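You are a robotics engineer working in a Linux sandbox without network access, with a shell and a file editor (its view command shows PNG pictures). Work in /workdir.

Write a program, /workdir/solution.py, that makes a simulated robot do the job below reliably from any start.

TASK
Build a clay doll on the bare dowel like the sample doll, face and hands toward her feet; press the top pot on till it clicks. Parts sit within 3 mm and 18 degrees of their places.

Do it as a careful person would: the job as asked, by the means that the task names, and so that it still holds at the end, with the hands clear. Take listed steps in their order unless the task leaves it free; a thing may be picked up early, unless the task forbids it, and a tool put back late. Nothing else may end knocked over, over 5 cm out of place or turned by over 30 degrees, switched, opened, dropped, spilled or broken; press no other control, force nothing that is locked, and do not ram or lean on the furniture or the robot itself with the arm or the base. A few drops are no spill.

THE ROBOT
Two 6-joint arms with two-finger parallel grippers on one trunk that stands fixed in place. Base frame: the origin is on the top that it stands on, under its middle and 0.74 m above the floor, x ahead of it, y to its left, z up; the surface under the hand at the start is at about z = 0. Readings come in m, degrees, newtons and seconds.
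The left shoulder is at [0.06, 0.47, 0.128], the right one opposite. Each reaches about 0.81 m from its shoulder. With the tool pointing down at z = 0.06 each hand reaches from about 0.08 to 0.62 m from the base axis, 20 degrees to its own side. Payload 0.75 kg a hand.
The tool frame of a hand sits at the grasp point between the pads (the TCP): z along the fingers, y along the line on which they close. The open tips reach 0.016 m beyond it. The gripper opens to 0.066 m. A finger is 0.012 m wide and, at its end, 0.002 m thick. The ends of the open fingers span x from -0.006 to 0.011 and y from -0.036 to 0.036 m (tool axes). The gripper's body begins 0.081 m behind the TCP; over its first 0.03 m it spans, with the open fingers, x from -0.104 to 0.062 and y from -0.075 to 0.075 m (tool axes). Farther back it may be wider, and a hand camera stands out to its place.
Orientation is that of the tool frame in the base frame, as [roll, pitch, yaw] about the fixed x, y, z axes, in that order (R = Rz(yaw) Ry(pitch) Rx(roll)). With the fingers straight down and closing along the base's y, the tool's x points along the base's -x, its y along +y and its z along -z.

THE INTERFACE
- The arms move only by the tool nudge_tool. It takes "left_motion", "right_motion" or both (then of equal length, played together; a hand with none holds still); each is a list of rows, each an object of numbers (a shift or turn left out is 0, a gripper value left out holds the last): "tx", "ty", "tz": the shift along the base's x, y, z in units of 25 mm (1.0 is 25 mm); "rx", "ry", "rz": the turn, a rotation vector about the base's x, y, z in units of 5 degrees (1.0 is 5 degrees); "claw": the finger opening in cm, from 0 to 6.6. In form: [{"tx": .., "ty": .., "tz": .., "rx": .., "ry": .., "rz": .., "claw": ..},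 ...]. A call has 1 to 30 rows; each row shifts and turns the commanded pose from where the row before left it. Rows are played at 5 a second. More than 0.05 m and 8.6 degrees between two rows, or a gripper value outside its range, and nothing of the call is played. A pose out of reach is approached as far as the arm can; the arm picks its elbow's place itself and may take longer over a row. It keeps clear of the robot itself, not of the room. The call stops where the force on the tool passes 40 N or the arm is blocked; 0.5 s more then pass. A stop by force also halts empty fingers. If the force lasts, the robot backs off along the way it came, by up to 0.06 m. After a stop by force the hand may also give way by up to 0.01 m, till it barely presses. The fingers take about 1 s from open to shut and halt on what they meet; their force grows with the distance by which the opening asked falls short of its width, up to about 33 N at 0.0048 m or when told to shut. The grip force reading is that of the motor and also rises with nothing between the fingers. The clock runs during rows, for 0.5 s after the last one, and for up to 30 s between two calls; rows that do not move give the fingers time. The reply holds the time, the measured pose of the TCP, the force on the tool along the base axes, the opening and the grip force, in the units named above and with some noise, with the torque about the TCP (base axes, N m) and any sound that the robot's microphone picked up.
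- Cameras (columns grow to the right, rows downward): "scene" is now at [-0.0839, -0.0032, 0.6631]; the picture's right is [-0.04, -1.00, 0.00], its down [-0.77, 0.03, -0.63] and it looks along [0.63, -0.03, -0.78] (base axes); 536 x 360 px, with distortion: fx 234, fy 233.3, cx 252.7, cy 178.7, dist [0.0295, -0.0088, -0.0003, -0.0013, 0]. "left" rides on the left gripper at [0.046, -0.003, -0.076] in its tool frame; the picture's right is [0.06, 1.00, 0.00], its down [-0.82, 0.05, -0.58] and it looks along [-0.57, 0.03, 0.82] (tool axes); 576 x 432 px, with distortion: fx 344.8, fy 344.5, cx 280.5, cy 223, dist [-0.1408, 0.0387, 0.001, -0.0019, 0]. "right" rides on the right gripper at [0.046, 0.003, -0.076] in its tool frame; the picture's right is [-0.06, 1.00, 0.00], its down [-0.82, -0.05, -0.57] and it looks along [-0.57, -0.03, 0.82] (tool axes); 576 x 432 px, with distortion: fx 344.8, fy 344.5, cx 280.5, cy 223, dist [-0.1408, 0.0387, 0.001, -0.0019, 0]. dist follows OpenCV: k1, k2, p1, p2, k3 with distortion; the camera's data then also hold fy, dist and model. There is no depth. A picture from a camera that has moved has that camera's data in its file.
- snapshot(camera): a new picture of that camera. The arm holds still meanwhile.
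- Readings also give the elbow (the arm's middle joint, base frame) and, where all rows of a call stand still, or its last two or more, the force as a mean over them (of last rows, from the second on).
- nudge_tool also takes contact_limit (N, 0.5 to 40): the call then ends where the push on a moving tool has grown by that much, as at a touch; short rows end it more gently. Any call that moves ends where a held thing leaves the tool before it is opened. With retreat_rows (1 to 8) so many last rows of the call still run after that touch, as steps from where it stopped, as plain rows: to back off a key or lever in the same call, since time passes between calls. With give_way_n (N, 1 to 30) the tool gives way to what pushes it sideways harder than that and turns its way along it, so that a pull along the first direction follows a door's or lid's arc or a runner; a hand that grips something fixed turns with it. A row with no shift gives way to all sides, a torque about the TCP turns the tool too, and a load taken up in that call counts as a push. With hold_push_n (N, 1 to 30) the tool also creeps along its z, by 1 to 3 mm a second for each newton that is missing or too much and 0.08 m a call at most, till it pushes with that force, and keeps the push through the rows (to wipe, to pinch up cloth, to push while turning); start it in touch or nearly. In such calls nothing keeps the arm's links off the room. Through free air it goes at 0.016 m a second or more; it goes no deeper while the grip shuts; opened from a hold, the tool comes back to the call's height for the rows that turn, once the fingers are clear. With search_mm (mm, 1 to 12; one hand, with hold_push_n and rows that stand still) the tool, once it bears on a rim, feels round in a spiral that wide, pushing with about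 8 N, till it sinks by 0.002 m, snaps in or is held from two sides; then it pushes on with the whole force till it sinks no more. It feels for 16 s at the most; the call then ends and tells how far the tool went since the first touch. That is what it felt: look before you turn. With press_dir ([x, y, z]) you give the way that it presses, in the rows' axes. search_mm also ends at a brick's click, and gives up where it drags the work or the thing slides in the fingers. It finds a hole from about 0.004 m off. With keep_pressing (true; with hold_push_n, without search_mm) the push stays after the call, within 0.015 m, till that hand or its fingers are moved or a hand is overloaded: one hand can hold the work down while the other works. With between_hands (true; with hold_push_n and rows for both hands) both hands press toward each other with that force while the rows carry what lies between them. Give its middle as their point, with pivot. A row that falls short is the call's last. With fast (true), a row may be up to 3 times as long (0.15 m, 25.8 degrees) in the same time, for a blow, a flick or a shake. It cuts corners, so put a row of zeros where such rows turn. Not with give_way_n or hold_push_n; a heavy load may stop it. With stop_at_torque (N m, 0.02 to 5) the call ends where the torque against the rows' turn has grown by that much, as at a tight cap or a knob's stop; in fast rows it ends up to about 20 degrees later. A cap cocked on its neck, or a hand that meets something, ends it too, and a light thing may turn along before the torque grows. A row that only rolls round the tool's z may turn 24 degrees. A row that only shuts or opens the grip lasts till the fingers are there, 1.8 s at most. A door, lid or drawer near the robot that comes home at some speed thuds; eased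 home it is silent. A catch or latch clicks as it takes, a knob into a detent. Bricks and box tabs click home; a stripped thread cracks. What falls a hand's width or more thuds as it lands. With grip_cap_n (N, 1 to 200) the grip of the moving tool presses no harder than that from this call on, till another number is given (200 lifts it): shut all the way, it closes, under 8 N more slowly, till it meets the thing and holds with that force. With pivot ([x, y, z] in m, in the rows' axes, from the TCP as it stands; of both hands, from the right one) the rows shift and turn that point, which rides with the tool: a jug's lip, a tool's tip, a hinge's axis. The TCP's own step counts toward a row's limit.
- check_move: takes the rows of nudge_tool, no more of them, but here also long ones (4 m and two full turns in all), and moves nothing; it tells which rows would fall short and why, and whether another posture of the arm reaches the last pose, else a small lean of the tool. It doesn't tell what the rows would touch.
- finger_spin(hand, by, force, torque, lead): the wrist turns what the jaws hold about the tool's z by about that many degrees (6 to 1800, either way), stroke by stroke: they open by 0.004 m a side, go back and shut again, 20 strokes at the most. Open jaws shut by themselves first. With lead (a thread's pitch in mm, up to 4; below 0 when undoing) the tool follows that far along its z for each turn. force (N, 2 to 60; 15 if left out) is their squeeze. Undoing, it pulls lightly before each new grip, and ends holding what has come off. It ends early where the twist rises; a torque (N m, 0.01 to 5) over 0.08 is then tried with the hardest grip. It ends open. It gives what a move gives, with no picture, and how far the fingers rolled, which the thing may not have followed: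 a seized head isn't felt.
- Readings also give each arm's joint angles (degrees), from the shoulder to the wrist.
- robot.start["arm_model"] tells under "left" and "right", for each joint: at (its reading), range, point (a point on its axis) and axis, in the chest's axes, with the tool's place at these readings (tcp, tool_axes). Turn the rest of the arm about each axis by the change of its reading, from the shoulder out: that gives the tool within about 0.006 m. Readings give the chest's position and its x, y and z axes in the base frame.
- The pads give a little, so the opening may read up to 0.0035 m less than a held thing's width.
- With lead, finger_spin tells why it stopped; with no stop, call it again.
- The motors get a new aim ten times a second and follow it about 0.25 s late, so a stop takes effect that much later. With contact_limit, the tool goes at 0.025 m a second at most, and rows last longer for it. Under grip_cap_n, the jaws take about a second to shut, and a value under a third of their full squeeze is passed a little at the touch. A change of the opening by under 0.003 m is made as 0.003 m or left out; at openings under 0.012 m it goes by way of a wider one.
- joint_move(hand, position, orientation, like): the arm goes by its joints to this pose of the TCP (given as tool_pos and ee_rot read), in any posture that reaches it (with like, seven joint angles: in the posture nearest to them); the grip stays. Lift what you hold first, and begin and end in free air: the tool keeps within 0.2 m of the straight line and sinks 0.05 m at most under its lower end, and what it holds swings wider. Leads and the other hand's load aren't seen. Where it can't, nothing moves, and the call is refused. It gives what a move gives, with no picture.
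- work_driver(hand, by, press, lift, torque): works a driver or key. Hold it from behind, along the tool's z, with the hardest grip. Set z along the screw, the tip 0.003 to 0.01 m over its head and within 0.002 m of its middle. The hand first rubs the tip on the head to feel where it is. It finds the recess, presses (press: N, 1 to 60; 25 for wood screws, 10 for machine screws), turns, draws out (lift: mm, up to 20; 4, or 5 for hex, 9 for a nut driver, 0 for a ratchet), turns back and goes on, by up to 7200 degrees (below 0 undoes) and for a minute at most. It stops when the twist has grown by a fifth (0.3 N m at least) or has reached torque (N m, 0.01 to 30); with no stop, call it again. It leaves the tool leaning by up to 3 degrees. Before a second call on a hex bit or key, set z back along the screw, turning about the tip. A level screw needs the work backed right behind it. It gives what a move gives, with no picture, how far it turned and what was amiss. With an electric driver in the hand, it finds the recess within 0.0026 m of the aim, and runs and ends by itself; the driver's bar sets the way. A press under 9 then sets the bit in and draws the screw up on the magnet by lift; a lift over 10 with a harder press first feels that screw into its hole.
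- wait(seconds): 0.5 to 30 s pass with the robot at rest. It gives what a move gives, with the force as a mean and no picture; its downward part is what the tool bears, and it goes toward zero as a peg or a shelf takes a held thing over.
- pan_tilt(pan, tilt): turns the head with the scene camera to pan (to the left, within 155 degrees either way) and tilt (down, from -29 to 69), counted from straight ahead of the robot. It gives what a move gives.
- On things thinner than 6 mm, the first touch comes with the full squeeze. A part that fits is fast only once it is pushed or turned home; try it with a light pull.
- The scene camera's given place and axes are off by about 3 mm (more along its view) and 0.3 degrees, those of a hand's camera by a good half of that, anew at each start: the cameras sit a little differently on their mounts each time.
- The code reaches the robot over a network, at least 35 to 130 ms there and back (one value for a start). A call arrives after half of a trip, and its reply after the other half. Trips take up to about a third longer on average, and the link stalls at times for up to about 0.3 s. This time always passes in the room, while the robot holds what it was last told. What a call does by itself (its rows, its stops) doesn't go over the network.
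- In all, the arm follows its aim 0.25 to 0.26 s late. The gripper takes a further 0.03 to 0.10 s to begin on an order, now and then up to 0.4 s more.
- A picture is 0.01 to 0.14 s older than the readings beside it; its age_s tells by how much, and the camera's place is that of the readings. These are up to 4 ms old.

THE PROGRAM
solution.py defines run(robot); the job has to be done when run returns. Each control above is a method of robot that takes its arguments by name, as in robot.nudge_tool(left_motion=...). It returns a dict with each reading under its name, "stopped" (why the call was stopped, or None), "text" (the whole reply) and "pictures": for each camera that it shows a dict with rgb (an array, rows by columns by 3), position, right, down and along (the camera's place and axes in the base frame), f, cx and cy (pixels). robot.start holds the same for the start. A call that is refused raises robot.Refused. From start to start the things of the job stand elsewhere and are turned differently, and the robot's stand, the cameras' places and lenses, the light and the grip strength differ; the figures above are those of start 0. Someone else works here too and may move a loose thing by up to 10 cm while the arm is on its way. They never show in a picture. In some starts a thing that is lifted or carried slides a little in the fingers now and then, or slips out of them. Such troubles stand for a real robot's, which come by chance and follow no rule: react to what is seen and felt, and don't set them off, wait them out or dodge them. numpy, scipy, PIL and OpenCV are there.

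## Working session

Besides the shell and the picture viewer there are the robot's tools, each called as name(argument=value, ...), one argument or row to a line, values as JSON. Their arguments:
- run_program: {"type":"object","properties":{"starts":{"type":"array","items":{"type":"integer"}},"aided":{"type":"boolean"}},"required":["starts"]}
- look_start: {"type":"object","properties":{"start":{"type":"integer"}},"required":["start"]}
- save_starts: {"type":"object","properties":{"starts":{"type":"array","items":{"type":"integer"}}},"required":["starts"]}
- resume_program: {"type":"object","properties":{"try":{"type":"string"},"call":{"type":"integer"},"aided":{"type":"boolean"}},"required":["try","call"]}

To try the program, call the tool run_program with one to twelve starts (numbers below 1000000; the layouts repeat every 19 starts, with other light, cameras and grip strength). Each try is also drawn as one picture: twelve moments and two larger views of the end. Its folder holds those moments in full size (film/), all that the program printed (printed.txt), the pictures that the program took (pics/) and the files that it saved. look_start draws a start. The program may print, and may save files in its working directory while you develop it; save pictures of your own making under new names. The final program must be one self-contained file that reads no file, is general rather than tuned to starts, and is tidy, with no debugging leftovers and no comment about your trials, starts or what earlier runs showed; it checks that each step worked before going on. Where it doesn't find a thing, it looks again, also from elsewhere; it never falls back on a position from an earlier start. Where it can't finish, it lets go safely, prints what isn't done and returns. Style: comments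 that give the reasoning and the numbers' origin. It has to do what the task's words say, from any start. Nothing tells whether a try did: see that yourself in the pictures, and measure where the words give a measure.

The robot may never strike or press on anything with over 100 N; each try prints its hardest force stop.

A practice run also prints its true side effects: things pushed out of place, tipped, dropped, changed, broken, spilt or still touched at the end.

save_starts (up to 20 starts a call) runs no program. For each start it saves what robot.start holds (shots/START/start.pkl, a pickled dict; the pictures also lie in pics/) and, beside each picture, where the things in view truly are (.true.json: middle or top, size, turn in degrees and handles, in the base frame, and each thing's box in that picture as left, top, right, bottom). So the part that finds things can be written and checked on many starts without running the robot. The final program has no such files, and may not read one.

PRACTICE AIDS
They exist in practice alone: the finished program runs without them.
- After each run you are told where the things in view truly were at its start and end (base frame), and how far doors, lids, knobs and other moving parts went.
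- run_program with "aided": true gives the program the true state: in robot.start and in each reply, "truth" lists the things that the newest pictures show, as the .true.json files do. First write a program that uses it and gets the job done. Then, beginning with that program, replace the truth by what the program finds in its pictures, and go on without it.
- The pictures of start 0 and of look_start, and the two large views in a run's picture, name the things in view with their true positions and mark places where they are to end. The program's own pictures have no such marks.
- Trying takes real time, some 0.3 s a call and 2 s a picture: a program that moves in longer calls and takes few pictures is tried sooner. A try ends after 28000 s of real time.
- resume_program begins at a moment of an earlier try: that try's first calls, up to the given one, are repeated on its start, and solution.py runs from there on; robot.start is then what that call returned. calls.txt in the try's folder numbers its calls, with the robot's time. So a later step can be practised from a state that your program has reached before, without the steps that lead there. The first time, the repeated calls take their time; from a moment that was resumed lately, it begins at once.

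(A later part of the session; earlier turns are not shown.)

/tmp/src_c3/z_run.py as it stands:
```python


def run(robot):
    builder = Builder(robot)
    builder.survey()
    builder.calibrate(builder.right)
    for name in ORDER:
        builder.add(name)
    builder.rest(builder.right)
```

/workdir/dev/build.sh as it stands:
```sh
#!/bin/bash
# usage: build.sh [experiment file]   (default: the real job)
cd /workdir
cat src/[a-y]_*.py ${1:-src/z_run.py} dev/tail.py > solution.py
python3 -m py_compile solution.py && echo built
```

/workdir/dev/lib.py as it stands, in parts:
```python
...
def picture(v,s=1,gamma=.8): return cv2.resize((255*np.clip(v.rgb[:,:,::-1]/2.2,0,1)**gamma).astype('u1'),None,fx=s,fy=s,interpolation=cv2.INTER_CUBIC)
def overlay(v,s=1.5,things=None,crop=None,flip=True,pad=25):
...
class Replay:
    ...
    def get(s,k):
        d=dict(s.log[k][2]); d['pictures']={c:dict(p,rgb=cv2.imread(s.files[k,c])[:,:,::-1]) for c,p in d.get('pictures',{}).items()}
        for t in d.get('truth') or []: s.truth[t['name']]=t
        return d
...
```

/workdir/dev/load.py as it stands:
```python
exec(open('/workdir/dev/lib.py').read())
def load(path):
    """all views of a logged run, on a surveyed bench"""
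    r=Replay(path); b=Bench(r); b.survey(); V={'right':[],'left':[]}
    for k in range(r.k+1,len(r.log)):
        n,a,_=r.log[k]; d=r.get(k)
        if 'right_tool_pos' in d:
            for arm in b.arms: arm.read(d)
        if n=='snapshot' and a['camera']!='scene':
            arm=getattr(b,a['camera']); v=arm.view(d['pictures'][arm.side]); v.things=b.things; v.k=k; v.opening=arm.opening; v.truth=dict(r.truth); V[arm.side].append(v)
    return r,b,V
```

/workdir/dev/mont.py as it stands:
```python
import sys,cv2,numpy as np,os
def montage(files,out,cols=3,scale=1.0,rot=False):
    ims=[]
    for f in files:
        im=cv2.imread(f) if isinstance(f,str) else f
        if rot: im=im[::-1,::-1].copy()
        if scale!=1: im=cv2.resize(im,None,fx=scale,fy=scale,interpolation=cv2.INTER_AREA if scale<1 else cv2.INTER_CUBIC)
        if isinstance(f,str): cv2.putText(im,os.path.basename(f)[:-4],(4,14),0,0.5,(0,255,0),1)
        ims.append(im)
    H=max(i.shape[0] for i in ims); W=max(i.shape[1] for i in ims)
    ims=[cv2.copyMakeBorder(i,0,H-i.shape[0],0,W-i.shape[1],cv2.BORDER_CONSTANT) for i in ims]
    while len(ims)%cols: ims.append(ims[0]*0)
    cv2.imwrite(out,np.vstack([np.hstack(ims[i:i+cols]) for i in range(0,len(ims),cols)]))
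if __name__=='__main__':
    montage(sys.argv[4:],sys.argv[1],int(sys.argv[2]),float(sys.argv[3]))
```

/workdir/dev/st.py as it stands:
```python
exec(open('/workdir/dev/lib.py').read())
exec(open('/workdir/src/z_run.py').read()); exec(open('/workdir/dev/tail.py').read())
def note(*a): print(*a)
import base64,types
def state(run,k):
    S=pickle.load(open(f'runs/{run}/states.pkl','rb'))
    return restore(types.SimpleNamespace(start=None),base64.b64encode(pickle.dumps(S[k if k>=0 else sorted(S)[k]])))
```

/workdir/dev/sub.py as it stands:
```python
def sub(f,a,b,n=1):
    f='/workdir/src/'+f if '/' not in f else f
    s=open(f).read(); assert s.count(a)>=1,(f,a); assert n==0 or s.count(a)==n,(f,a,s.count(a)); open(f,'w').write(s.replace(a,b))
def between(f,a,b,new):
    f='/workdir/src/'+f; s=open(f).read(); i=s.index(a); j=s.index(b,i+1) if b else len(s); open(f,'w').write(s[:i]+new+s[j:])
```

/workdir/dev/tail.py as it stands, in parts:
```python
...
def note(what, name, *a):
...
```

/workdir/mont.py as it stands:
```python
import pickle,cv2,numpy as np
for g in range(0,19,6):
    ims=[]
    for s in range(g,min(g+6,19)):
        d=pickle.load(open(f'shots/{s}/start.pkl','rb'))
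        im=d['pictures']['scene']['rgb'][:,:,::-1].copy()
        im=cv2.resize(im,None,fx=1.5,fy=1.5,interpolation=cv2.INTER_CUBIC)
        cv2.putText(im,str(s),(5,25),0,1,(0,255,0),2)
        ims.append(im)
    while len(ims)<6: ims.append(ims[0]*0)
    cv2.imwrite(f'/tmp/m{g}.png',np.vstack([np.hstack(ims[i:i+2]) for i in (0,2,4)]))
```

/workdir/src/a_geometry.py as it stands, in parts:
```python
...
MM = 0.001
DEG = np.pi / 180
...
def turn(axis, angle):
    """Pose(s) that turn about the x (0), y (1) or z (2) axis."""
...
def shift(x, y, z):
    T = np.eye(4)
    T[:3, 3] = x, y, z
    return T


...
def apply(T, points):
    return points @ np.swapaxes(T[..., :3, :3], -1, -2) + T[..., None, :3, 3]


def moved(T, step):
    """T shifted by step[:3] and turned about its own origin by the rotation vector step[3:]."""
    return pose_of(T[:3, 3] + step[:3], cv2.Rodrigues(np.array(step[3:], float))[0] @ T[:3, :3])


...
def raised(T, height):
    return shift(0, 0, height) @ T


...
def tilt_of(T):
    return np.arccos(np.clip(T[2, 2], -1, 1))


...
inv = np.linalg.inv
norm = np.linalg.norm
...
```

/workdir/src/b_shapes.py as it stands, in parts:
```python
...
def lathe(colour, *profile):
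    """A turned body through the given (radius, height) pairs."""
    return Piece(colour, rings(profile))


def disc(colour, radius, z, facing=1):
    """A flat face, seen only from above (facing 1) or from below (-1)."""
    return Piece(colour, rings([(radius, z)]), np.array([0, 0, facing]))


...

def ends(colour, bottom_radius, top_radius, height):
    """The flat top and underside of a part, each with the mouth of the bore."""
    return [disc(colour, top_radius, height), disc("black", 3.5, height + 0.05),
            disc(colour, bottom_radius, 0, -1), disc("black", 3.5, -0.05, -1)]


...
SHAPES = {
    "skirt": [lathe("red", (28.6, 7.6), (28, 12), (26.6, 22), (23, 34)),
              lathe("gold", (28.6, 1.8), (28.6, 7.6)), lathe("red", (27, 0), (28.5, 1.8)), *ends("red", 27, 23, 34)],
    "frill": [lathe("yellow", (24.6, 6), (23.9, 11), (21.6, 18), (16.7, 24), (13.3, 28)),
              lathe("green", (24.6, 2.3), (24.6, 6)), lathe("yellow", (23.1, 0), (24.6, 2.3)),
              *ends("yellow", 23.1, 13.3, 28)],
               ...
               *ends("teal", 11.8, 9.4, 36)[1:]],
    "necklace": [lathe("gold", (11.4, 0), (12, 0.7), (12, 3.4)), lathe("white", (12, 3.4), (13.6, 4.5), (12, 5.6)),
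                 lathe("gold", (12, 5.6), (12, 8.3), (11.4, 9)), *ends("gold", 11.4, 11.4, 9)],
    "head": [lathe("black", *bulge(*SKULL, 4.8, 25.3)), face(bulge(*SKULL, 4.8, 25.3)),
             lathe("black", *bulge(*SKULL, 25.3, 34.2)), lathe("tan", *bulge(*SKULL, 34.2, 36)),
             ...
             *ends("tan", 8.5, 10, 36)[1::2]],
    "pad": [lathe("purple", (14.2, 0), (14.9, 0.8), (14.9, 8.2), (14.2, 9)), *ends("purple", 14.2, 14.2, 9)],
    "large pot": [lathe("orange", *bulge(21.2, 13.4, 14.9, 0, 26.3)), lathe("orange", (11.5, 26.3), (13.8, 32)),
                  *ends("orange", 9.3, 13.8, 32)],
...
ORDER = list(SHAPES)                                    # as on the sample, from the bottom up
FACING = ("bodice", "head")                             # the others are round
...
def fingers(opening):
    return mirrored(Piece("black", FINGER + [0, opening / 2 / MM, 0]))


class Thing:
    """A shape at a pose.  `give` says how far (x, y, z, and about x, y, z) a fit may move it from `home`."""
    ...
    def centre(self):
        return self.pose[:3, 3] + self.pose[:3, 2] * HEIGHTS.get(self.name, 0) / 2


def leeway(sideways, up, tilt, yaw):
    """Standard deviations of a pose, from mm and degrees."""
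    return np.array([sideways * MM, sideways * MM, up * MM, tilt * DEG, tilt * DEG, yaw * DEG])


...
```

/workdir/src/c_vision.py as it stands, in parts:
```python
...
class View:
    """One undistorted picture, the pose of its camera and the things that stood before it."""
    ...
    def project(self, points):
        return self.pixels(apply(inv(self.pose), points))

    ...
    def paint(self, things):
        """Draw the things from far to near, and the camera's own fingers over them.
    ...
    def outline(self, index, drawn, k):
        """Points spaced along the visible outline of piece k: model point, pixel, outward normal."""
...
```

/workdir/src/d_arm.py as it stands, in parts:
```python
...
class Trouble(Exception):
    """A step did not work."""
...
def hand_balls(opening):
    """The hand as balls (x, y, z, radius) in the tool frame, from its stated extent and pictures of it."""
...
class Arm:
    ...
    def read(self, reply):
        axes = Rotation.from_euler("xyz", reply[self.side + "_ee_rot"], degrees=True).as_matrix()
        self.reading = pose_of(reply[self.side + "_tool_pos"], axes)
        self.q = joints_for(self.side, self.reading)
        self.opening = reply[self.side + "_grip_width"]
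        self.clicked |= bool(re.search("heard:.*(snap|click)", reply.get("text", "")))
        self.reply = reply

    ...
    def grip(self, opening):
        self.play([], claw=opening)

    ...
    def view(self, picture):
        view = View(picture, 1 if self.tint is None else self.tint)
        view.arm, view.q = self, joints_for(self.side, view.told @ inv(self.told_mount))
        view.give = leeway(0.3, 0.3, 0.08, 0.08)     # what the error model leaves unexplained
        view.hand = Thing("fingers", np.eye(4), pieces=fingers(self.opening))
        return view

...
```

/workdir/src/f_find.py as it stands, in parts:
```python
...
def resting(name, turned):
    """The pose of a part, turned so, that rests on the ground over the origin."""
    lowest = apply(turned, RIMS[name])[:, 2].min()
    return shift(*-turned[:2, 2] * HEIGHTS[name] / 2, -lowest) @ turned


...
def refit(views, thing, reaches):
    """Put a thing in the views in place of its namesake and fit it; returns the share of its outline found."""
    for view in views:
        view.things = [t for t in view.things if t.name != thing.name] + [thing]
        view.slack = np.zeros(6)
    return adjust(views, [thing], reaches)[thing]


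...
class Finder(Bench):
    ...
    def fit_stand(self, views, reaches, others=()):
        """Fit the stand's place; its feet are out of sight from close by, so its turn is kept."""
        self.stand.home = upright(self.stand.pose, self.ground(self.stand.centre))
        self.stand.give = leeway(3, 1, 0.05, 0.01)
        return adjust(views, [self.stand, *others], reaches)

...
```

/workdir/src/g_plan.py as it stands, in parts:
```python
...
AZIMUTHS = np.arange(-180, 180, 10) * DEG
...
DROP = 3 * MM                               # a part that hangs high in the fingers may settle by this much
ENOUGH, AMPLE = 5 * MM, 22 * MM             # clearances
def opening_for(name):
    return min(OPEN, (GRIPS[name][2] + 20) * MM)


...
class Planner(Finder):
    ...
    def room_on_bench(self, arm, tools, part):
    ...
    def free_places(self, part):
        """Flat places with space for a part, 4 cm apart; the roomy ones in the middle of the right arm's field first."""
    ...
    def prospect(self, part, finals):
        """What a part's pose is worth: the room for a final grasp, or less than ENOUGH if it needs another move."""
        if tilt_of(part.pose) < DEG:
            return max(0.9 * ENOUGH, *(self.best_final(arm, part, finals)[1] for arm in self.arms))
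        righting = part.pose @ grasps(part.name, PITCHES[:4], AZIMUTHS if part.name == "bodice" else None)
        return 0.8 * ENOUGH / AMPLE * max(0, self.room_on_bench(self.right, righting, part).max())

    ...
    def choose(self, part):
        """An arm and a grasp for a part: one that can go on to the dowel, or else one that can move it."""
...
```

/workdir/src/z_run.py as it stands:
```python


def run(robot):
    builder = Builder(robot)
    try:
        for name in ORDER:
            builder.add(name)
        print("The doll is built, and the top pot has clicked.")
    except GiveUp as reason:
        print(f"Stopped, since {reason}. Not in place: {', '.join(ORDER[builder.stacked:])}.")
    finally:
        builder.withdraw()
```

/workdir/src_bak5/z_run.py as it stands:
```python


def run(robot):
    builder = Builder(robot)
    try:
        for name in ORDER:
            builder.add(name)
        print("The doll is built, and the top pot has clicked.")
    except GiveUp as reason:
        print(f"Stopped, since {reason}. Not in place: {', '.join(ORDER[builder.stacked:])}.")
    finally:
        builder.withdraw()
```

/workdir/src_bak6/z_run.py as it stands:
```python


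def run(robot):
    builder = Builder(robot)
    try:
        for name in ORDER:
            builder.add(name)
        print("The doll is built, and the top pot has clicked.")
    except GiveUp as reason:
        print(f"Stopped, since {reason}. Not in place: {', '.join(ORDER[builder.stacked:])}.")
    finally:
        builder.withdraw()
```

```bash
cd /workdir && sed -n '/chose large/,/TROUBLE large/p' runs/033_start8/notes.txt | cut -c1-200 | grep -v stock | head -30; python3 dev/mont.py /tmp/a.png 3 0.7 runs/033_start11/n33[68]_near_pad0.jpg runs/033_start11/n36*_near_pad0.jpg $(ls runs/033_start8/n43[0-6]_{dowel,held}*.jpg | head -3) runs/033_start6/n170_held*
```

```text
416 chose large pot right 35.00 110.94
419 near large pot 0.72 [89.6 13.9 0.2] tilt 0.0 yaw 41 moved [0.3 -0.1 0.1 -0.0 -0.0 0.3] TRUE [85.0 15.0 16.0] tilt 0 yaw 168
421 near large pot 0.73 [90.0 13.4 0.2] tilt 0.0 yaw 42 moved [0.6 -0.6 0.1 -0.0 -0.0 1.2] TRUE [85.0 15.0 16.0] tilt 0 yaw 168
428 at large pot [2.5 0.5 0.5 -0.2 -0.3 0.1]
429 gripped large pot 40.80
431 fits large pot 0.69 [80.0 81.1 82.2] [0.4 0.1 -0.1 -1.4 1.1 -0.6]
431 held large pot 0.82 [88.9 10.6 19.5] tilt 1.4 yaw 42 moved [0.0 0.0 0.0 0.0 0.0 0.0] TRUE [83.0 13.0 37.0] tilt 0 yaw 168
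434 fits large pot 0.89 [87.8 86.7 92.2] [-0.0 -0.0 -0.1 -0.2 -0.3 -0.3]
434 held large pot 0.89 [186.4 32.9 250.8] tilt 1.0 yaw -32 moved [0.1 -0.0 -0.0 0.2 -0.0 0.1] TRUE [185.0 34.0 268.0] tilt 1 yaw 94
436 fits large pot 0.88 [92.2 91.1 90.0] [0.0 0.0 -0.1 -1.3 0.0 -0.8]
436 held large pot 0.88 [200.4 11.5 237.9] tilt 0.5 yaw -32 moved [0.1 -0.0 -0.1 0.8 -0.0 0.4] TRUE [199.0 12.0 254.0] tilt 1 yaw 95
436 dowel stand 0.41 [182.9 31.5 8.9] tilt 0.0 yaw -1 moved [-1.7 1.7 -0.1 -0.0 -0.0 0.0] TRUE [181.0 31.0 115.0] tilt 0 yaw -1
436 dowel stand 0.41 [183.0 31.7 8.8] tilt 0.0 yaw -1 moved [-0.3 0.2 -0.2 -0.0 -0.0 0.0] TRUE [181.0 31.0 115.0] tilt 0 yaw -1
436 dowel stand 0.29 [187.2 27.6 9.1] tilt 0.0 yaw -1 moved [1.4 -0.6 0.1 0.0 0.0 0.0] TRUE [181.0 31.0 115.0] tilt 0 yaw -1
436 dowel stand 0.29 [183.5 32.2 8.6] tilt 0.0 yaw -1 moved [1.3 -0.9 -0.4 0.0 0.0 0.0] TRUE [181.0 31.0 115.0] tilt 0 yaw -1
436 dowel stand 0.35 [188.4 27.6 9.2] tilt 0.0 yaw -1 moved [1.4 0.9 0.2 -0.0 0.0 0.0] TRUE [181.0 31.0 115.0] tilt 0 yaw -1
436 dowel stand 0.27 [179.4 35.4 8.9] tilt 0.0 yaw -1 moved [-1.5 0.8 -0.1 -0.0 -0.0 0.0] TRUE [181.0 31.0 115.0] tilt 0 yaw -1
436 dowel stand 0.35 [188.4 27.5 9.3] tilt 0.0 yaw -1 moved [0.2 2.4 0.3 -0.0 -0.0 0.0] TRUE [181.0 31.0 115.0] tilt 0 yaw -1
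436 dowel stand 0.12 [179.1 38.0 9.2] tilt 0.0 yaw -1 moved [0.0 1.0 0.2 -0.0 -0.0 -0.0] TRUE [181.0 31.0 115.0] tilt 0 yaw -1
436 dowel stand 0.06 [190.4 22.6 9.0] tilt 0.0 yaw -1 moved [0.4 -0.1 -0.0 0.0 0.0 -0.0] TRUE [181.0 31.0 115.0] tilt 0 yaw -1
436 dowel stand 0.11 [178.5 41.8 9.6] tilt 0.0 yaw -1 moved [1.3 2.4 0.6 -0.0 0.0 -0.0] TRUE [181.0 31.0 115.0] tilt 0 yaw -1
436 dowel stand 0.06 [191.2 21.0 9.0] tilt 0.0 yaw -1 moved [-0.7 0.7 0.0 -0.0 -0.0 0.0] TRUE [181.0 31.0 115.0] tilt 0 yaw -1
436 TROUBLE large pot the dowel is not where it was
462 chose large pot right 50.00 178.34
465 near large pot 0.66 [292.8 -146.9 10.4] tilt 0.0 yaw -1 moved [1.5 -0.6 1.0 -0.0 -0.0 1.1] TRUE [287.0 -146.0 25.0] tilt 0 yaw -153
467 near large pot 0.65 [293.4 -146.8 10.5] tilt 0.0 yaw -1 moved [2.1 -0.5 1.2 -0.0 -0.0 0.6] TRUE [287.0 -146.0 25.0] tilt 0 yaw -153
471 at large pot [-0.0 -0.0 -0.2 -0.0 -0.0 0.2]
472 gripped large pot 41.10
474 fits large pot 0.81 [79.7 84.1 54.0] [0.1 -0.0 -0.0 1.0 0.7 1.1]
474 held large pot 0.81 [294.2 -146.0 33.6] tilt 0.1 yaw -1 moved [1.4 0.3 -0.3 -0.3 0.0 -0.1] TRUE [286.0 -146.0 49.0] tilt 0 yaw -153
```

View /tmp/a.png

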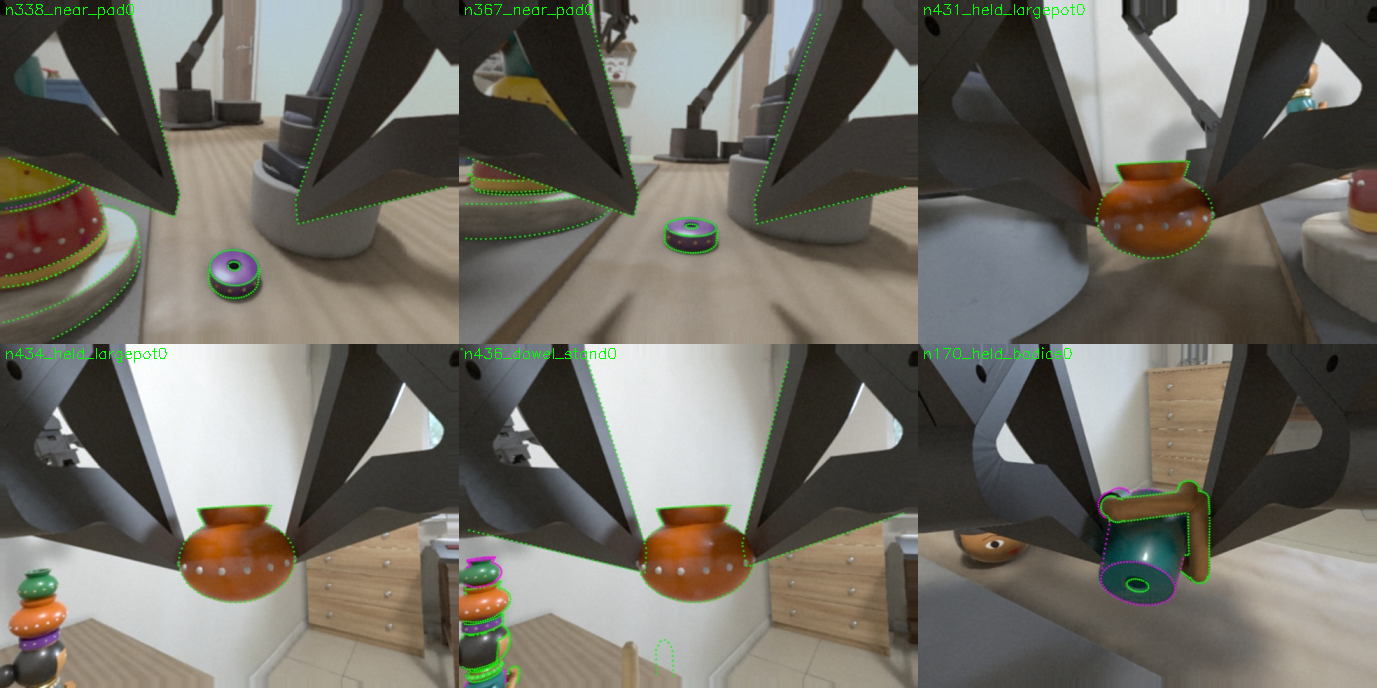

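```bash
cd /workdir && cat > /tmp/t.py <<'P'
exec(open('/workdir/dev/lib.py').read())
ims=[]
for run in ('033_start11','033_start10','033_start12','033_start8'):
    R=Replay(run); D=pickle.load(open(f'runs/{run}/dump.pkl','rb'))
    for d in [d for d in D if d[2]=='pad' and d[1]=='near'][-1:]+[d for d in D if d[2]=='pad' and d[1]=='held'][:1]+[d for d in D if d[2]=='pad' and d[1]=='posed'][:1]:
        k,side,tint,pose,_=d[5][0]; v=View(R.get(k)['pictures'][side],tint); v.told=pose
        t=Thing('pad',d[3]); c=v.project(t.centre[None])[0].astype(int); h=int(v.f*0.021/apply(inv(pose),t.centre[None])[0,2]); s=300/(2*h)
        for im in (picture(v,1),):
            a=cv2.resize(im[c[1]-h:c[1]+h,c[0]-h:c[0]+h],(300,300),interpolation=cv2.INTER_CUBIC)
            index,drawn=v.paint([t])
            for kk in range(len(drawn)):
                for u in v.outline(index,drawn,kk)[1]: cv2.circle(a,(int((u[0]-c[0]+h+.5)*s),int((u[1]-c[1]+h+.5)*s)),1,(0,255,0),-1)
            ims.append(a[::-1,::-1])
cv2.imwrite('/tmp/a.png',np.vstack([np.hstack(ims[i::3]) for i in range(3)]))
P
python3 /tmp/t.py; sed -n 1,60p dev/fitshape.py | cut -c1-200
```

```text
exec(open('/workdir/dev/load.py').read())
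import re
TPL=open('/workdir/dev/shapes_tpl.py').read()
P0={m[0]:float(m[1]) for m in re.findall(r'\{(\w+)=([-\d.]+)\}',TPL)}; NAMES=list(P0)
def text(p,fmt='%r'): return re.sub(r'\{(\w+)(=[-\d.]+)?\}',lambda m:fmt%float(p[NAMES.index(m[1])]),TPL)
def build(p):
    g=dict(globals()); exec(text(p),g); return g['SHAPES']
def fit(views,things,p,reaches,arms,extra=None):
    column={k:6*i for i,k in enumerate(things+views)}; n0=6*len(column); ac={a:n0+len(ARM_GIVE)*i for i,a in enumerate(arms)}; n1=n0+len(ARM_GIVE)*len(arms)
    give=np.concatenate([k.give for k in column]+[ARM_GIVE]*len(arms)+[[8 if n=='fa' else 1.5 for n in NAMES]]); p0=np.array(list(P0.values()))
    for reach in reaches:
        S=build(p); D=[build(p+1e-3*e) for e in np.eye(len(p))]
        dP={(n,i):np.stack([(d[n][i].points-pc.points)/1e-3 for d in D],-1) for n in S for i,pc in enumerate(S[n])}
        for v in views:
            for t in v.things:
                if t.name in S: t.pieces=S[t.name]
        rows=[]
        for v in views:
            index,drawn=v.paint(v.things); cam=v.pose
            for k,(t,pc,c,l) in enumerate(drawn):
                if t not in things or t.name not in S: continue
                i=t.pieces.index(pc); hull=[int(np.argmin(norm(pc.points-x,axis=1))) for x in c]
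                big=np.c_[c,dP[t.name,i][hull].reshape(len(c),-1)]
                pts,at,nrm=v.outline(index,drawn[:k]+[(t,pc,big,l)]+drawn[k+1:],k)
                if not len(pts): continue
                off,w=v.find_edges(at,nrm,pc.colour,reach)
                R=np.c_[pts[:,:3],nrm,-(((at-v.middle)*nrm).sum(1)+off)/v.f,w]
                rows.append((v,t,R,pts[:,3:].reshape(len(pts),3,-1),(t.name,i)))
        state=np.concatenate([step_to(t.home,t.pose) for t in things]+[v.slack for v in views]+[a.errors for a in arms]+[p-p0])
        H=np.diag(give**-2.); g=state/give**2; E={}; sway={v:v.arm.camera_sway(v.q) for v in views}
        for v,t,R,dp,key in rows:
            cam=v.pose; e,gr,pts=misfit(v,cam,t,R); bc=-np.c_[gr,np.cross(pts-cam[:3,3],gr)]
            J=np.c_[gr,np.cross(pts-t.pose[:3,3],gr),bc,bc@sway[v],np.einsum('ni,nip->np',gr@t.pose[:3,:3],dp)]
            u=np.r_[column[t]:column[t]+6,column[v]:column[v]+6,ac[v.arm]:ac[v.arm]+len(ARM_GIVE),n1:len(give)]
            w=R[:,6]/(1+(e/max(reach/3,.6))**2)*min(1,15/len(R))/.25
            H[np.ix_(u,u)]+=J.T@(J*w[:,None]); g[u]+=J.T@(w*e); E.setdefault(key,[]).append(e[R[:,6]>.2])
        st=-np.linalg.solve(H,g)
        for t in things: t.pose=moved(t.pose,st[column[t]:][:6])
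        for v in views: v.slack=v.slack+st[column[v]:][:6]
        for a in arms: a.errors=a.errors+st[ac[a]:][:len(ARM_GIVE)]
        p=p+st[n1:]
    return p,E
if __name__=='__main__':
    r,b,V=load('012_start3')
    b.fit_arm(b.right,V['right'][:8]); 
    keep={t:t.pose for t in b.things}
    b.fit_arm(b.left,V['left'][:7])
    for a in b.arms:
        for v in V[a.side][(8 if a is b.right else 7):]: v.balance(a.tint)
    for t in keep:
        if t is not b.sample: t.pose=keep[t]
    L=V['left']
    for v in L: v.things=[b.board,b.sample]
    for v in L[7:]: v.give=leeway(1,1,.3,.3)
    adjust(L,[b.sample],(12,8,5,3,2,2),b.left)
    R=V['right']; T0=truth(R[0].truth.values()); T1=truth(R[-1].truth.values())
    for n in ORDER: b.parts[n].pose=b.parts[n].home=pose_of(b.parts[n].pose[:3,3] if n not in('head','bodice') else T0[n].pose[:3,3]+b.stand.pose[:3,3]-T0['stand'].pose[:3,3],T0[n].pose[:3,:3]); b.par
    print([ (v.k,np.round(v.truth['large water pot']['centre'][0],3)) for v in R][::4])
    lp2=Thing('large pot',shift(*(T1['large pot'].pose[:3,3]+b.stand.pose[:3,3]-T0['stand'].pose[:3,3])),leeway(10,.3,.3,10))
    for v in R:
```

View /tmp/a.png

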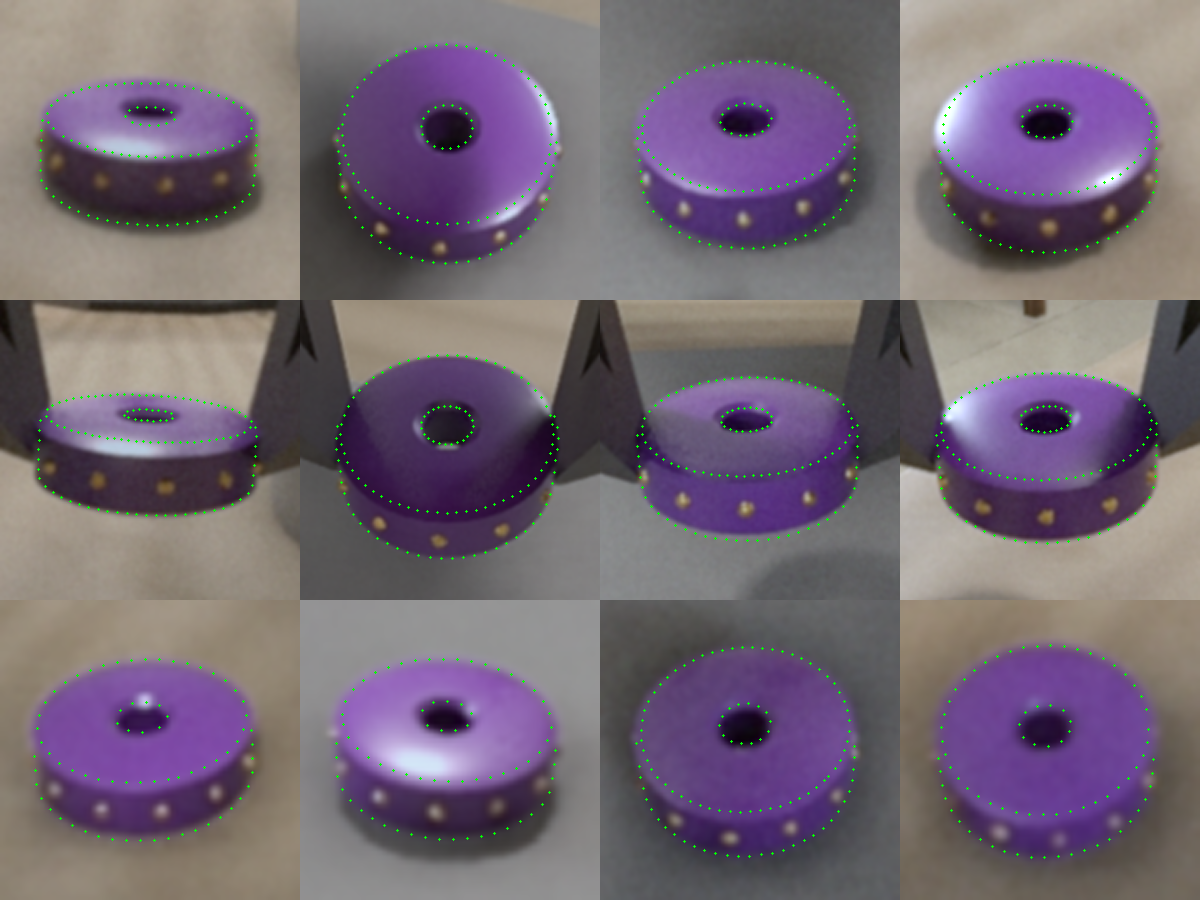

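```bash
cd /workdir && cat > dev/fitpad.py <<'P'
exec(open('/workdir/dev/lib.py').read())
import itertools
V=[]
for run in sorted(glob.glob('runs/033_*')+glob.glob('runs/028_*')):
    R=Replay(run); D=pickle.load(open(f'{run}/dump.pkl','rb'))
    for d in [d for d in D if d[2]=='pad' and d[1]=='near'][-1:]+[d for d in D if d[2]=='pad' and d[1]=='held'][:1]:
        k,side,tint,pose,_=d[5][0]; v=View(R.get(k)['pictures'][side],tint); v.told=pose; v.give=np.full(6,1e-6); V.append((v,d[3],d[1]))
print(len(V))
def score(pieces):
    S=[]
    for v,P,w in V:
        t=Thing('pad',P,leeway(2,2,0.05 if w=='near' else 2,1) if w=='near' else leeway(2,2,4,4),pieces); v.things=[]
        S.append((refit([v],t,(4,2,2)),w=='near'))
    S=np.array(S); return S[S[:,1]==1,0].mean(),S[S[:,1]==0,0].mean(),S[:,0].min()
print('old',score(SHAPES['pad']))
def shape(R,zc,rt,hole=3.5,crease=True):
    return [lathe('purple',(rt,0),(R,9-zc),(R,zc),(rt,9))]+([disc('purple',R,zc),disc('purple',R,9-zc,-1)] if crease else [])+[disc('black',hole,9.05),disc('black',hole,-.05,-1)]
for R,zc,rt in itertools.product((14.7,15),(7.2,7.7,8.2),(5,9,12)): print(R,zc,rt,np.round(score(shape(R,zc,rt)),2),flush=True)
P
python3 dev/fitpad.py
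```

```text
26
old (np.float64(0.5581742634586336), np.float64(0.5875412112210513), np.float64(0.4951456310631539))
14.7 7.2 5 [0.52 0.51 0.29]
14.7 7.2 9 [0.52 0.52 0.29]
14.7 7.2 12 [0.56 0.52 0.29]
14.7 7.7 5 [0.74 0.57 0.38]
14.7 7.7 9 [0.74 0.57 0.38]
14.7 7.7 12 [0.75 0.57 0.38]
14.7 8.2 5 [0.78 0.65 0.43]
14.7 8.2 9 [0.78 0.65 0.43]
14.7 8.2 12 [0.78 0.64 0.43]
15 7.2 5 [0.49 0.55 0.32]
15 7.2 9 [0.48 0.55 0.32]
15 7.2 12 [0.48 0.56 0.29]
15 7.7 5 [0.76 0.56 0.33]
15 7.7 9 [0.76 0.57 0.33]
15 7.7 12 [0.76 0.56 0.33]
15 8.2 5 [0.82 0.68 0.37]
15 8.2 9 [0.82 0.67 0.37]
15 8.2 12 [0.82 0.68 0.37]
```

```bash
cd /workdir && sed -i '/^for R,zc,rt/d' dev/fitpad.py && cat >> dev/fitpad.py <<'P'
for R,zc,hole,cr in itertools.product((15,15.2),(8.1,8.4,8.7),(3.5,4),(True,False)):
    print(R,zc,hole,cr,np.round(score(shape(R,zc,9,hole,cr)),2),flush=True)
P
python3 dev/fitpad.py
```

```text
26
old (np.float64(0.5581742634586336), np.float64(0.5875412112210513), np.float64(0.4951456310631539))
15 8.1 3.5 True [0.82 0.7  0.39]
15 8.1 3.5 False [0.75 0.71 0.4 ]
15 8.1 4 True [0.86 0.75 0.4 ]
15 8.1 4 False [0.82 0.78 0.56]
15 8.4 3.5 True [0.78 0.61 0.45]
15 8.4 3.5 False [0.78 0.68 0.51]
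15 8.4 4 True [0.76 0.61 0.33]
15 8.4 4 False [0.79 0.73 0.44]
15 8.7 3.5 True [0.73 0.62 0.46]
15 8.7 3.5 False [0.76 0.65 0.48]
15 8.7 4 True [0.65 0.57 0.49]
15 8.7 4 False [0.73 0.67 0.35]
15.2 8.1 3.5 True [0.82 0.71 0.38]
15.2 8.1 3.5 False [0.74 0.73 0.44]
15.2 8.1 4 True [0.86 0.74 0.38]
15.2 8.1 4 False [0.8  0.79 0.45]
15.2 8.4 3.5 True [0.81 0.63 0.35]
15.2 8.4 3.5 False [0.77 0.71 0.49]
15.2 8.4 4 True [0.78 0.65 0.38]
15.2 8.4 4 False [0.78 0.74 0.34]
15.2 8.7 3.5 True [0.74 0.59 0.39]
15.2 8.7 3.5 False [0.78 0.66 0.46]
15.2 8.7 4 True [0.66 0.54 0.4 ]
15.2 8.7 4 False [0.71 0.67 0.33]
```

```bash
cd /workdir && cat > dev/fithole.py <<'P'
exec(open('/workdir/dev/lib.py').read())
import itertools
V={n:[] for n in ORDER}
for run in sorted(glob.glob('runs/033_*')+glob.glob('runs/028_start1?')):
    R=Replay(run); D=pickle.load(open(f'{run}/dump.pkl','rb'))
    for n in ORDER:
      for d in [d for d in D if d[2]==n and d[1]=='near'][-1:]+[d for d in D if d[2]==n and d[1]=='held'][:1]:
        k,side,tint,pose,_=d[5][0]; v=View(R.get(k)['pictures'][side],tint); v.told=pose; v.give=np.full(6,1e-6); V[n].append((v,d[3],d[1]))
def score(n,pieces):
    S=[]
    for v,P,w in V[n]:
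        t=Thing(n,P,leeway(2,2,0.05,1) if w=='near' else leeway(2,2,4,4),pieces); v.things=[]
        S.append((refit([v],t,(4,2,2)),w=='near'))
    S=np.array(S); return np.round([S[S[:,1]==1,0].mean(),S[S[:,1]==0,0].mean(),S[:,0].min()],2)
def hole(n,r):
    out=[]
    for p in SHAPES[n]:
        if p.colour=='black' and p.normals is not None: p=copy(p); p.points=p.points*[r/3.5,r/3.5,1]
        out.append(p)
    return out
for n in ORDER: print(n,[(r,score(n,hole(n,r)).tolist()) for r in (3.5,3.9,4.3)],flush=True)
def neck(R,zc,h=3.9): return [lathe("gold",(9,0),(R,9-zc),(R,3.4)),lathe("white",(12,3.4),(13.6,4.5),(12,5.6)),lathe("gold",(R,5.6),(R,zc),(9,9)),disc('gold',R,zc),disc('gold',R,9-zc,-1),disc('black',h,9.05),disc('black',h,-.05,-1)]
for R,zc in itertools.product((11.7,12,12.3),(8,8.3,8.6)): print(R,zc,score('necklace',neck(R,zc)),flush=True)
P
python3 dev/fithole.py
```

```text
skirt [(3.5, [0.81, 0.63, 0.57]), (3.9, [0.82, 0.63, 0.57]), (4.3, [0.82, 0.63, 0.57])]
frill [(3.5, [0.85, 0.87, 0.81]), (3.9, [0.86, 0.87, 0.81]), (4.3, [0.86, 0.87, 0.81])]
bodice [(3.5, [0.76, 0.71, 0.65]), (3.9, [0.76, 0.74, 0.66]), (4.3, [0.79, 0.76, 0.7])]
necklace [(3.5, [0.71, 0.67, 0.62]), (3.9, [0.72, 0.66, 0.61]), (4.3, [0.78, 0.76, 0.69])]
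head [(3.5, [0.8, 0.72, 0.55]), (3.9, [0.79, 0.75, 0.53]), (4.3, [0.81, 0.78, 0.54])]
pad [(3.5, [0.56, 0.59, 0.5]), (3.9, [0.57, 0.58, 0.47]), (4.3, [0.61, 0.65, 0.48])]
large pot [(3.5, [0.8, 0.81, 0.67]), (3.9, [0.75, 0.85, 0.67]), (4.3, [0.72, 0.87, 0.63])]
small pot [(3.5, [0.84, 0.92, 0.71]), (3.9, [0.84, 0.92, 0.71]), (4.3, [0.84, 0.92, 0.71])]
11.7 8 [0.43 0.62 0.38]
11.7 8.3 [0.55 0.59 0.45]
11.7 8.6 [0.6  0.58 0.52]
12 8 [0.62 0.66 0.45]
12 8.3 [0.63 0.61 0.53]
12 8.6 [0.63 0.55 0.51]
12.3 8 [0.76 0.67 0.61]
12.3 8.3 [0.69 0.62 0.52]
12.3 8.6 [0.64 0.54 0.47]
```

```bash
cd /workdir && sed -i '/^for n in ORDER: print/d;/^for R,zc in/d' dev/fithole.py && cat >> dev/fithole.py <<'P'
for R,zc in itertools.product((12.3,12.5),(7.8,8,8.2)): print(R,zc,score('necklace',neck(R,zc,4.2)),flush=True)
def pad(R,zc,h): return [lathe('purple',(9,0),(R,9-zc),(R,zc),(9,9)),disc('purple',R,zc),disc('purple',R,9-zc,-1),disc('black',h,9.05),disc('black',h,-.05,-1)]
for zc in (7.9,8,8.1): print('pad',zc,score('pad',pad(15,zc,4.2)))
P
python3 dev/fithole.py
```

```text
12.3 7.8 [0.79 0.67 0.6 ]
12.3 8 [0.83 0.73 0.66]
12.3 8.2 [0.78 0.71 0.65]
12.5 7.8 [0.8  0.64 0.59]
12.5 8 [0.82 0.71 0.64]
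12.5 8.2 [0.79 0.71 0.63]
pad 7.9 [0.9  0.82 0.32]
pad 8 [0.9  0.83 0.31]
pad 8.1 [0.88 0.8  0.33]
```

```bash
cd /workdir && python3 - <<'P'
exec(open('dev/sub.py').read())
sub('b_shapes.py','''def ends(colour, bottom_radius, top_radius, height):
    """The flat top and underside of a part, each with the mouth of the bore."""
    return [disc(colour, top_radius, height), disc("black", 3.5, height + 0.05),
            disc(colour, bottom_radius, 0, -1), disc("black", 3.5, -0.05, -1)]''','''def ends(colour, bottom_radius, top_radius, height, dome=0):
    """The top and underside of a part, each with the mouth of the bore; a domed one shows by its rim."""
    return [disc(colour, top_radius, height - dome), disc("black", 4.2, height + 0.05),
            disc(colour, bottom_radius, dome, -1), disc("black", 4.2, -0.05, -1)]''')
between('b_shapes.py','''    "necklace": [''','''    "head": [''','''    "necklace": [lathe("gold", (9, 0), (12.3, 1), (12.3, 3.4)), lathe("white", (12, 3.4), (13.6, 4.5), (12, 5.6)),
                 lathe("gold", (12.3, 5.6), (12.3, 8), (9, 9)), *ends("gold", 12.3, 12.3, 9, 1)],
''')
between('b_shapes.py','''    "pad": [''','''    "large pot": [''','''    "pad": [lathe("purple", (9, 0), (15, 1), (15, 8), (9, 9)), *ends("purple", 15, 15, 9, 1)],
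''')
P
cat > /tmp/t.py <<'P'
exec(open('/workdir/dev/lib.py').read())
ims=[]
for n in('pad','necklace'):
 V=[]
 for run in sorted(glob.glob('runs/033_*')+glob.glob('runs/028_*')):
    R=Replay(run); D=pickle.load(open(f'{run}/dump.pkl','rb'))
    for d in [d for d in D if d[2]==n and d[1]=='near'][-2:]+[d for d in D if d[2]==n and d[1]=='held'][:2]:
        k,side,tint,pose,_=d[5][0]; v=View(R.get(k)['pictures'][side],tint); v.told=pose; v.give=np.full(6,1e-6)
        t=Thing(n,d[3],leeway(2,2,0.05,1) if d[1]=='near' else leeway(2,2,4,4)); s=refit([v],t,(6,4,2,2)); V.append((s,run,k,v,t))
 V.sort(key=lambda e:e[0]); print(n,np.round([e[0] for e in V],2))
 for s,run,k,v,t in V[:4]: ims.append(cv2.resize(overlay(v,3,crop=n,pad=8),(300,220)))
cv2.imwrite('/tmp/a.png',np.vstack([np.hstack(ims[:4]),np.hstack(ims[4:])]))
P
python3 /tmp/t.py
```

```text
pad [0.36 0.57 0.67 0.78 0.78 0.78 0.83 0.83 0.83 0.83 0.84 0.84 0.84 0.84 0.85 0.86 0.86 0.86 0.87 0.87 0.87 0.88 0.88 0.88 0.89 0.9  0.9  0.9  0.9  0.91 0.91 0.91 0.91 0.91 0.91 0.91 0.92 0.92 0.92
 0.92 0.92 0.92 0.92 0.92 0.93 0.93 0.93 0.93 0.94 0.94 0.95 0.97]
necklace [0.66 0.71 0.71 0.72 0.72 0.72 0.72 0.73 0.74 0.74 0.74 0.74 0.75 0.75 0.75 0.75 0.75 0.76 0.76 0.77 0.77 0.77 0.77 0.77 0.78 0.78 0.78 0.78 0.78 0.79 0.8  0.8  0.8  0.81 0.81 0.81 0.81 0.82 0.82
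 0.83 0.83 0.83 0.84 0.85 0.86 0.86 0.87 0.87 0.87 0.87 0.88 0.88]
```

View /tmp/a.png

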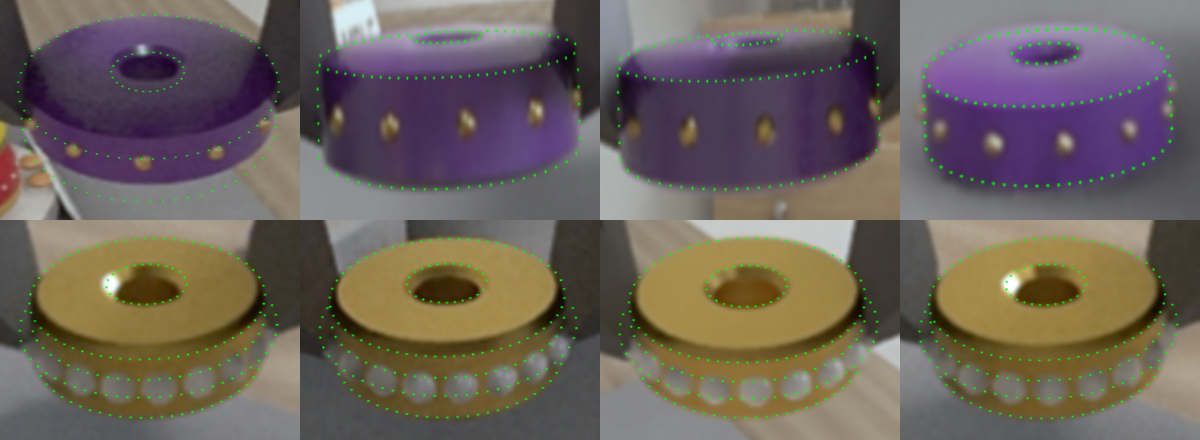

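```bash
cd /workdir && cat > /tmp/t.py <<'P'
exec(open('/workdir/dev/st.py').read())
S=pickle.load(open('runs/033_start6/states.pkl','rb')); print(sorted(S)[-14:])
b=state('033_start6',[k for k in sorted(S) if k>170][0]); arm=b.right; held=arm.held; grip=inv(held.pose); print(grip)
for tip in (0,90,-90,180):
    W=resting('bodice',moved(np.eye(4),np.r_[0,0,0,tip*DEG*grip[:3,1]])); T=W@grip
    hb=hand_balls(opening_for('bodice')); print(tip,T[2,:3],'lowest',(apply(T,hb[:,:3])[:,2]-hb[:,3]).min()/MM, 'tilt',tilt_of(W)/DEG)
P
python3 /tmp/t.py
```

```text
[160, 170, 175, 178, 181, 184, 187, 190, 193, 196, 199, 202, 205, 208]
[[-0.05 -0.7  -0.72  0.  ]
 [ 0.3  -0.69  0.65  0.  ]
 [-0.95 -0.18  0.25  0.02]
 [ 0.    0.    0.    1.  ]]
0 [-0.95 -0.18  0.25] lowest -59.94029984440825 tilt 0.0
90 [-0.25 -0.18 -0.95] lowest -5.73084931614417 tilt 88.08127876184327
-90 [ 0.25 -0.18  0.95] lowest -200.95266910162675 tilt 88.08127876184327
180 [ 0.95 -0.18 -0.25] lowest -65.5367843153109 tilt 158.91321022186543
```

```bash
cd /workdir && python3 - <<'P'
exec(open('dev/sub.py').read())
between('g_plan.py','''        best = None, -1
        for tip, goal''','''    def choose(self''','''        best, pads = (None, -1), grip[:3, 1] * [1, 1, 0] / norm(grip[:2, 1])
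        tips = np.vstack([finger.points for finger in fingers(opening_for(part.name))])
        for angle, goal in ((0, 3 * ENOUGH), (90, 0.7 * ENOUGH), (-90, 0.7 * ENOUGH), (180, 0)):
            ways = turn(2, AZIMUTHS[::2]) @ resting(part.name, moved(np.eye(4), np.r_[0, 0, 0, angle * DEG * pads]))
            # If the fingertips reach lower than the part, it has to fall that last little way.
            fall, tried = np.clip(1.5 * MM - apply(ways[0] @ grip, tips)[:, 2].min(), 0, 3 * DROP), 0
            for place in self.free_places(part) if (ways[0] @ grip)[2, 2] < -0.45 else []:
                if tried == 20 or best[1] >= goal:
                    break
                room = self.room_on_bench(arm, raised(place @ ways @ grip, fall), part)
                tried += room.max() > ENOUGH
                for k in np.argsort(-room)[:len(ways) if angle or part.name in FACING else 1]:
                    if room[k] > max(best[1], ENOUGH) and best[1] < goal:
                        worth = min(room[k], self.prospect(Thing(part.name, place @ ways[k]), finals))
                        best = max(best, (raised(place @ ways[k], fall), worth), key=lambda pair: pair[1])
        return best

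''')
between('h_build.py','''        views.append(view)
        # A fit may''','''    def over_dowel''','''        # A fit may catch only one side of so thin a rod, so it is begun from several places.
        best = 0, before
        for aside in (0, 2, -2, 4, -4, 6, -6, 9, -9, 12, -12):
            if best[0] < 0.6:
                self.stand.pose, view.slack = shift(*aside * MM * view.pose[:2, 0], 0) @ before, np.zeros(6)
                share = self.fit_stand([view], (8, 5, 3, 2))[self.stand]
                best = max(best, (share, self.stand.pose), key=lambda pair: pair[0])
        if best[0] < 0.3:
            self.stand.pose, self.stand_known = before, False
            raise Trouble("the dowel is not where it was")
        views.append(view)
        self.stand.pose = best[1]
        share = self.fit_stand(views, (8, 5, 3, 2, 2))[self.stand]
        note("dowel", "stand", self.stand, share, [view])
        note("alone", "stand", best[0])

''')
P
sed -n '/def sight_dowel/,/def over_dowel/p' src/h_build.py; grep -h " dowel " runs/033_*/notes.txt | awk '{print $4}' | sort -n | awk '{a[NR]=$1} END{for(i=1;i<=NR;i+=int(NR/25)) printf "%s ",a[i]; print NR}'
```

```text
    def sight_dowel(self, arm, views):
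        """Take a picture, and measure in it and the earlier `views` both the held part and the dowel."""
        view, before = self.look(arm), self.stand.pose
        self.measure_held(arm, view)
        if not view.lookup(view.inside, view.project(before[:3, 3] + [0, 0, DOWEL_TOP - 6 * MM]), False):
            return                          # under a tall part the tip comes into the picture only later
        view.things = view.things + [Thing(arm.held.name, view.pose @ inv(arm.mount) @ arm.held.pose)]
        view.give = leeway(0.1, 0.1, 0.03, 0.03)
        # A fit may catch only one side of so thin a rod, so it is begun from several places.
        best = 0, before
        for aside in (0, 2, -2, 4, -4, 6, -6, 9, -9, 12, -12):
            if best[0] < 0.6:
                self.stand.pose, view.slack = shift(*aside * MM * view.pose[:2, 0], 0) @ before, np.zeros(6)
                share = self.fit_stand([view], (8, 5, 3, 2))[self.stand]
                best = max(best, (share, self.stand.pose), key=lambda pair: pair[0])
        if best[0] < 0.3:
            self.stand.pose, self.stand_known = before, False
            raise Trouble("the dowel is not where it was")
        views.append(view)
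        self.stand.pose = best[1]
        share = self.fit_stand(views, (8, 5, 3, 2, 2))[self.stand]
        note("dowel", "stand", self.stand, share, [view])
        note("alone", "stand", best[0])

    def over_dowel(self, arm, yaw, height):
pot 0.27 0.41 0.65 0.70 0.73 0.75 0.77 0.79 0.80 0.81 0.82 0.85 0.86 0.87 0.88 0.89 0.89 0.90 0.90 0.91 0.92 0.93 0.93 0.94 0.94 0.95 0.96 0.98 1.00 149
```

```bash
cd /workdir && dev/build.sh
```

```text
built
```

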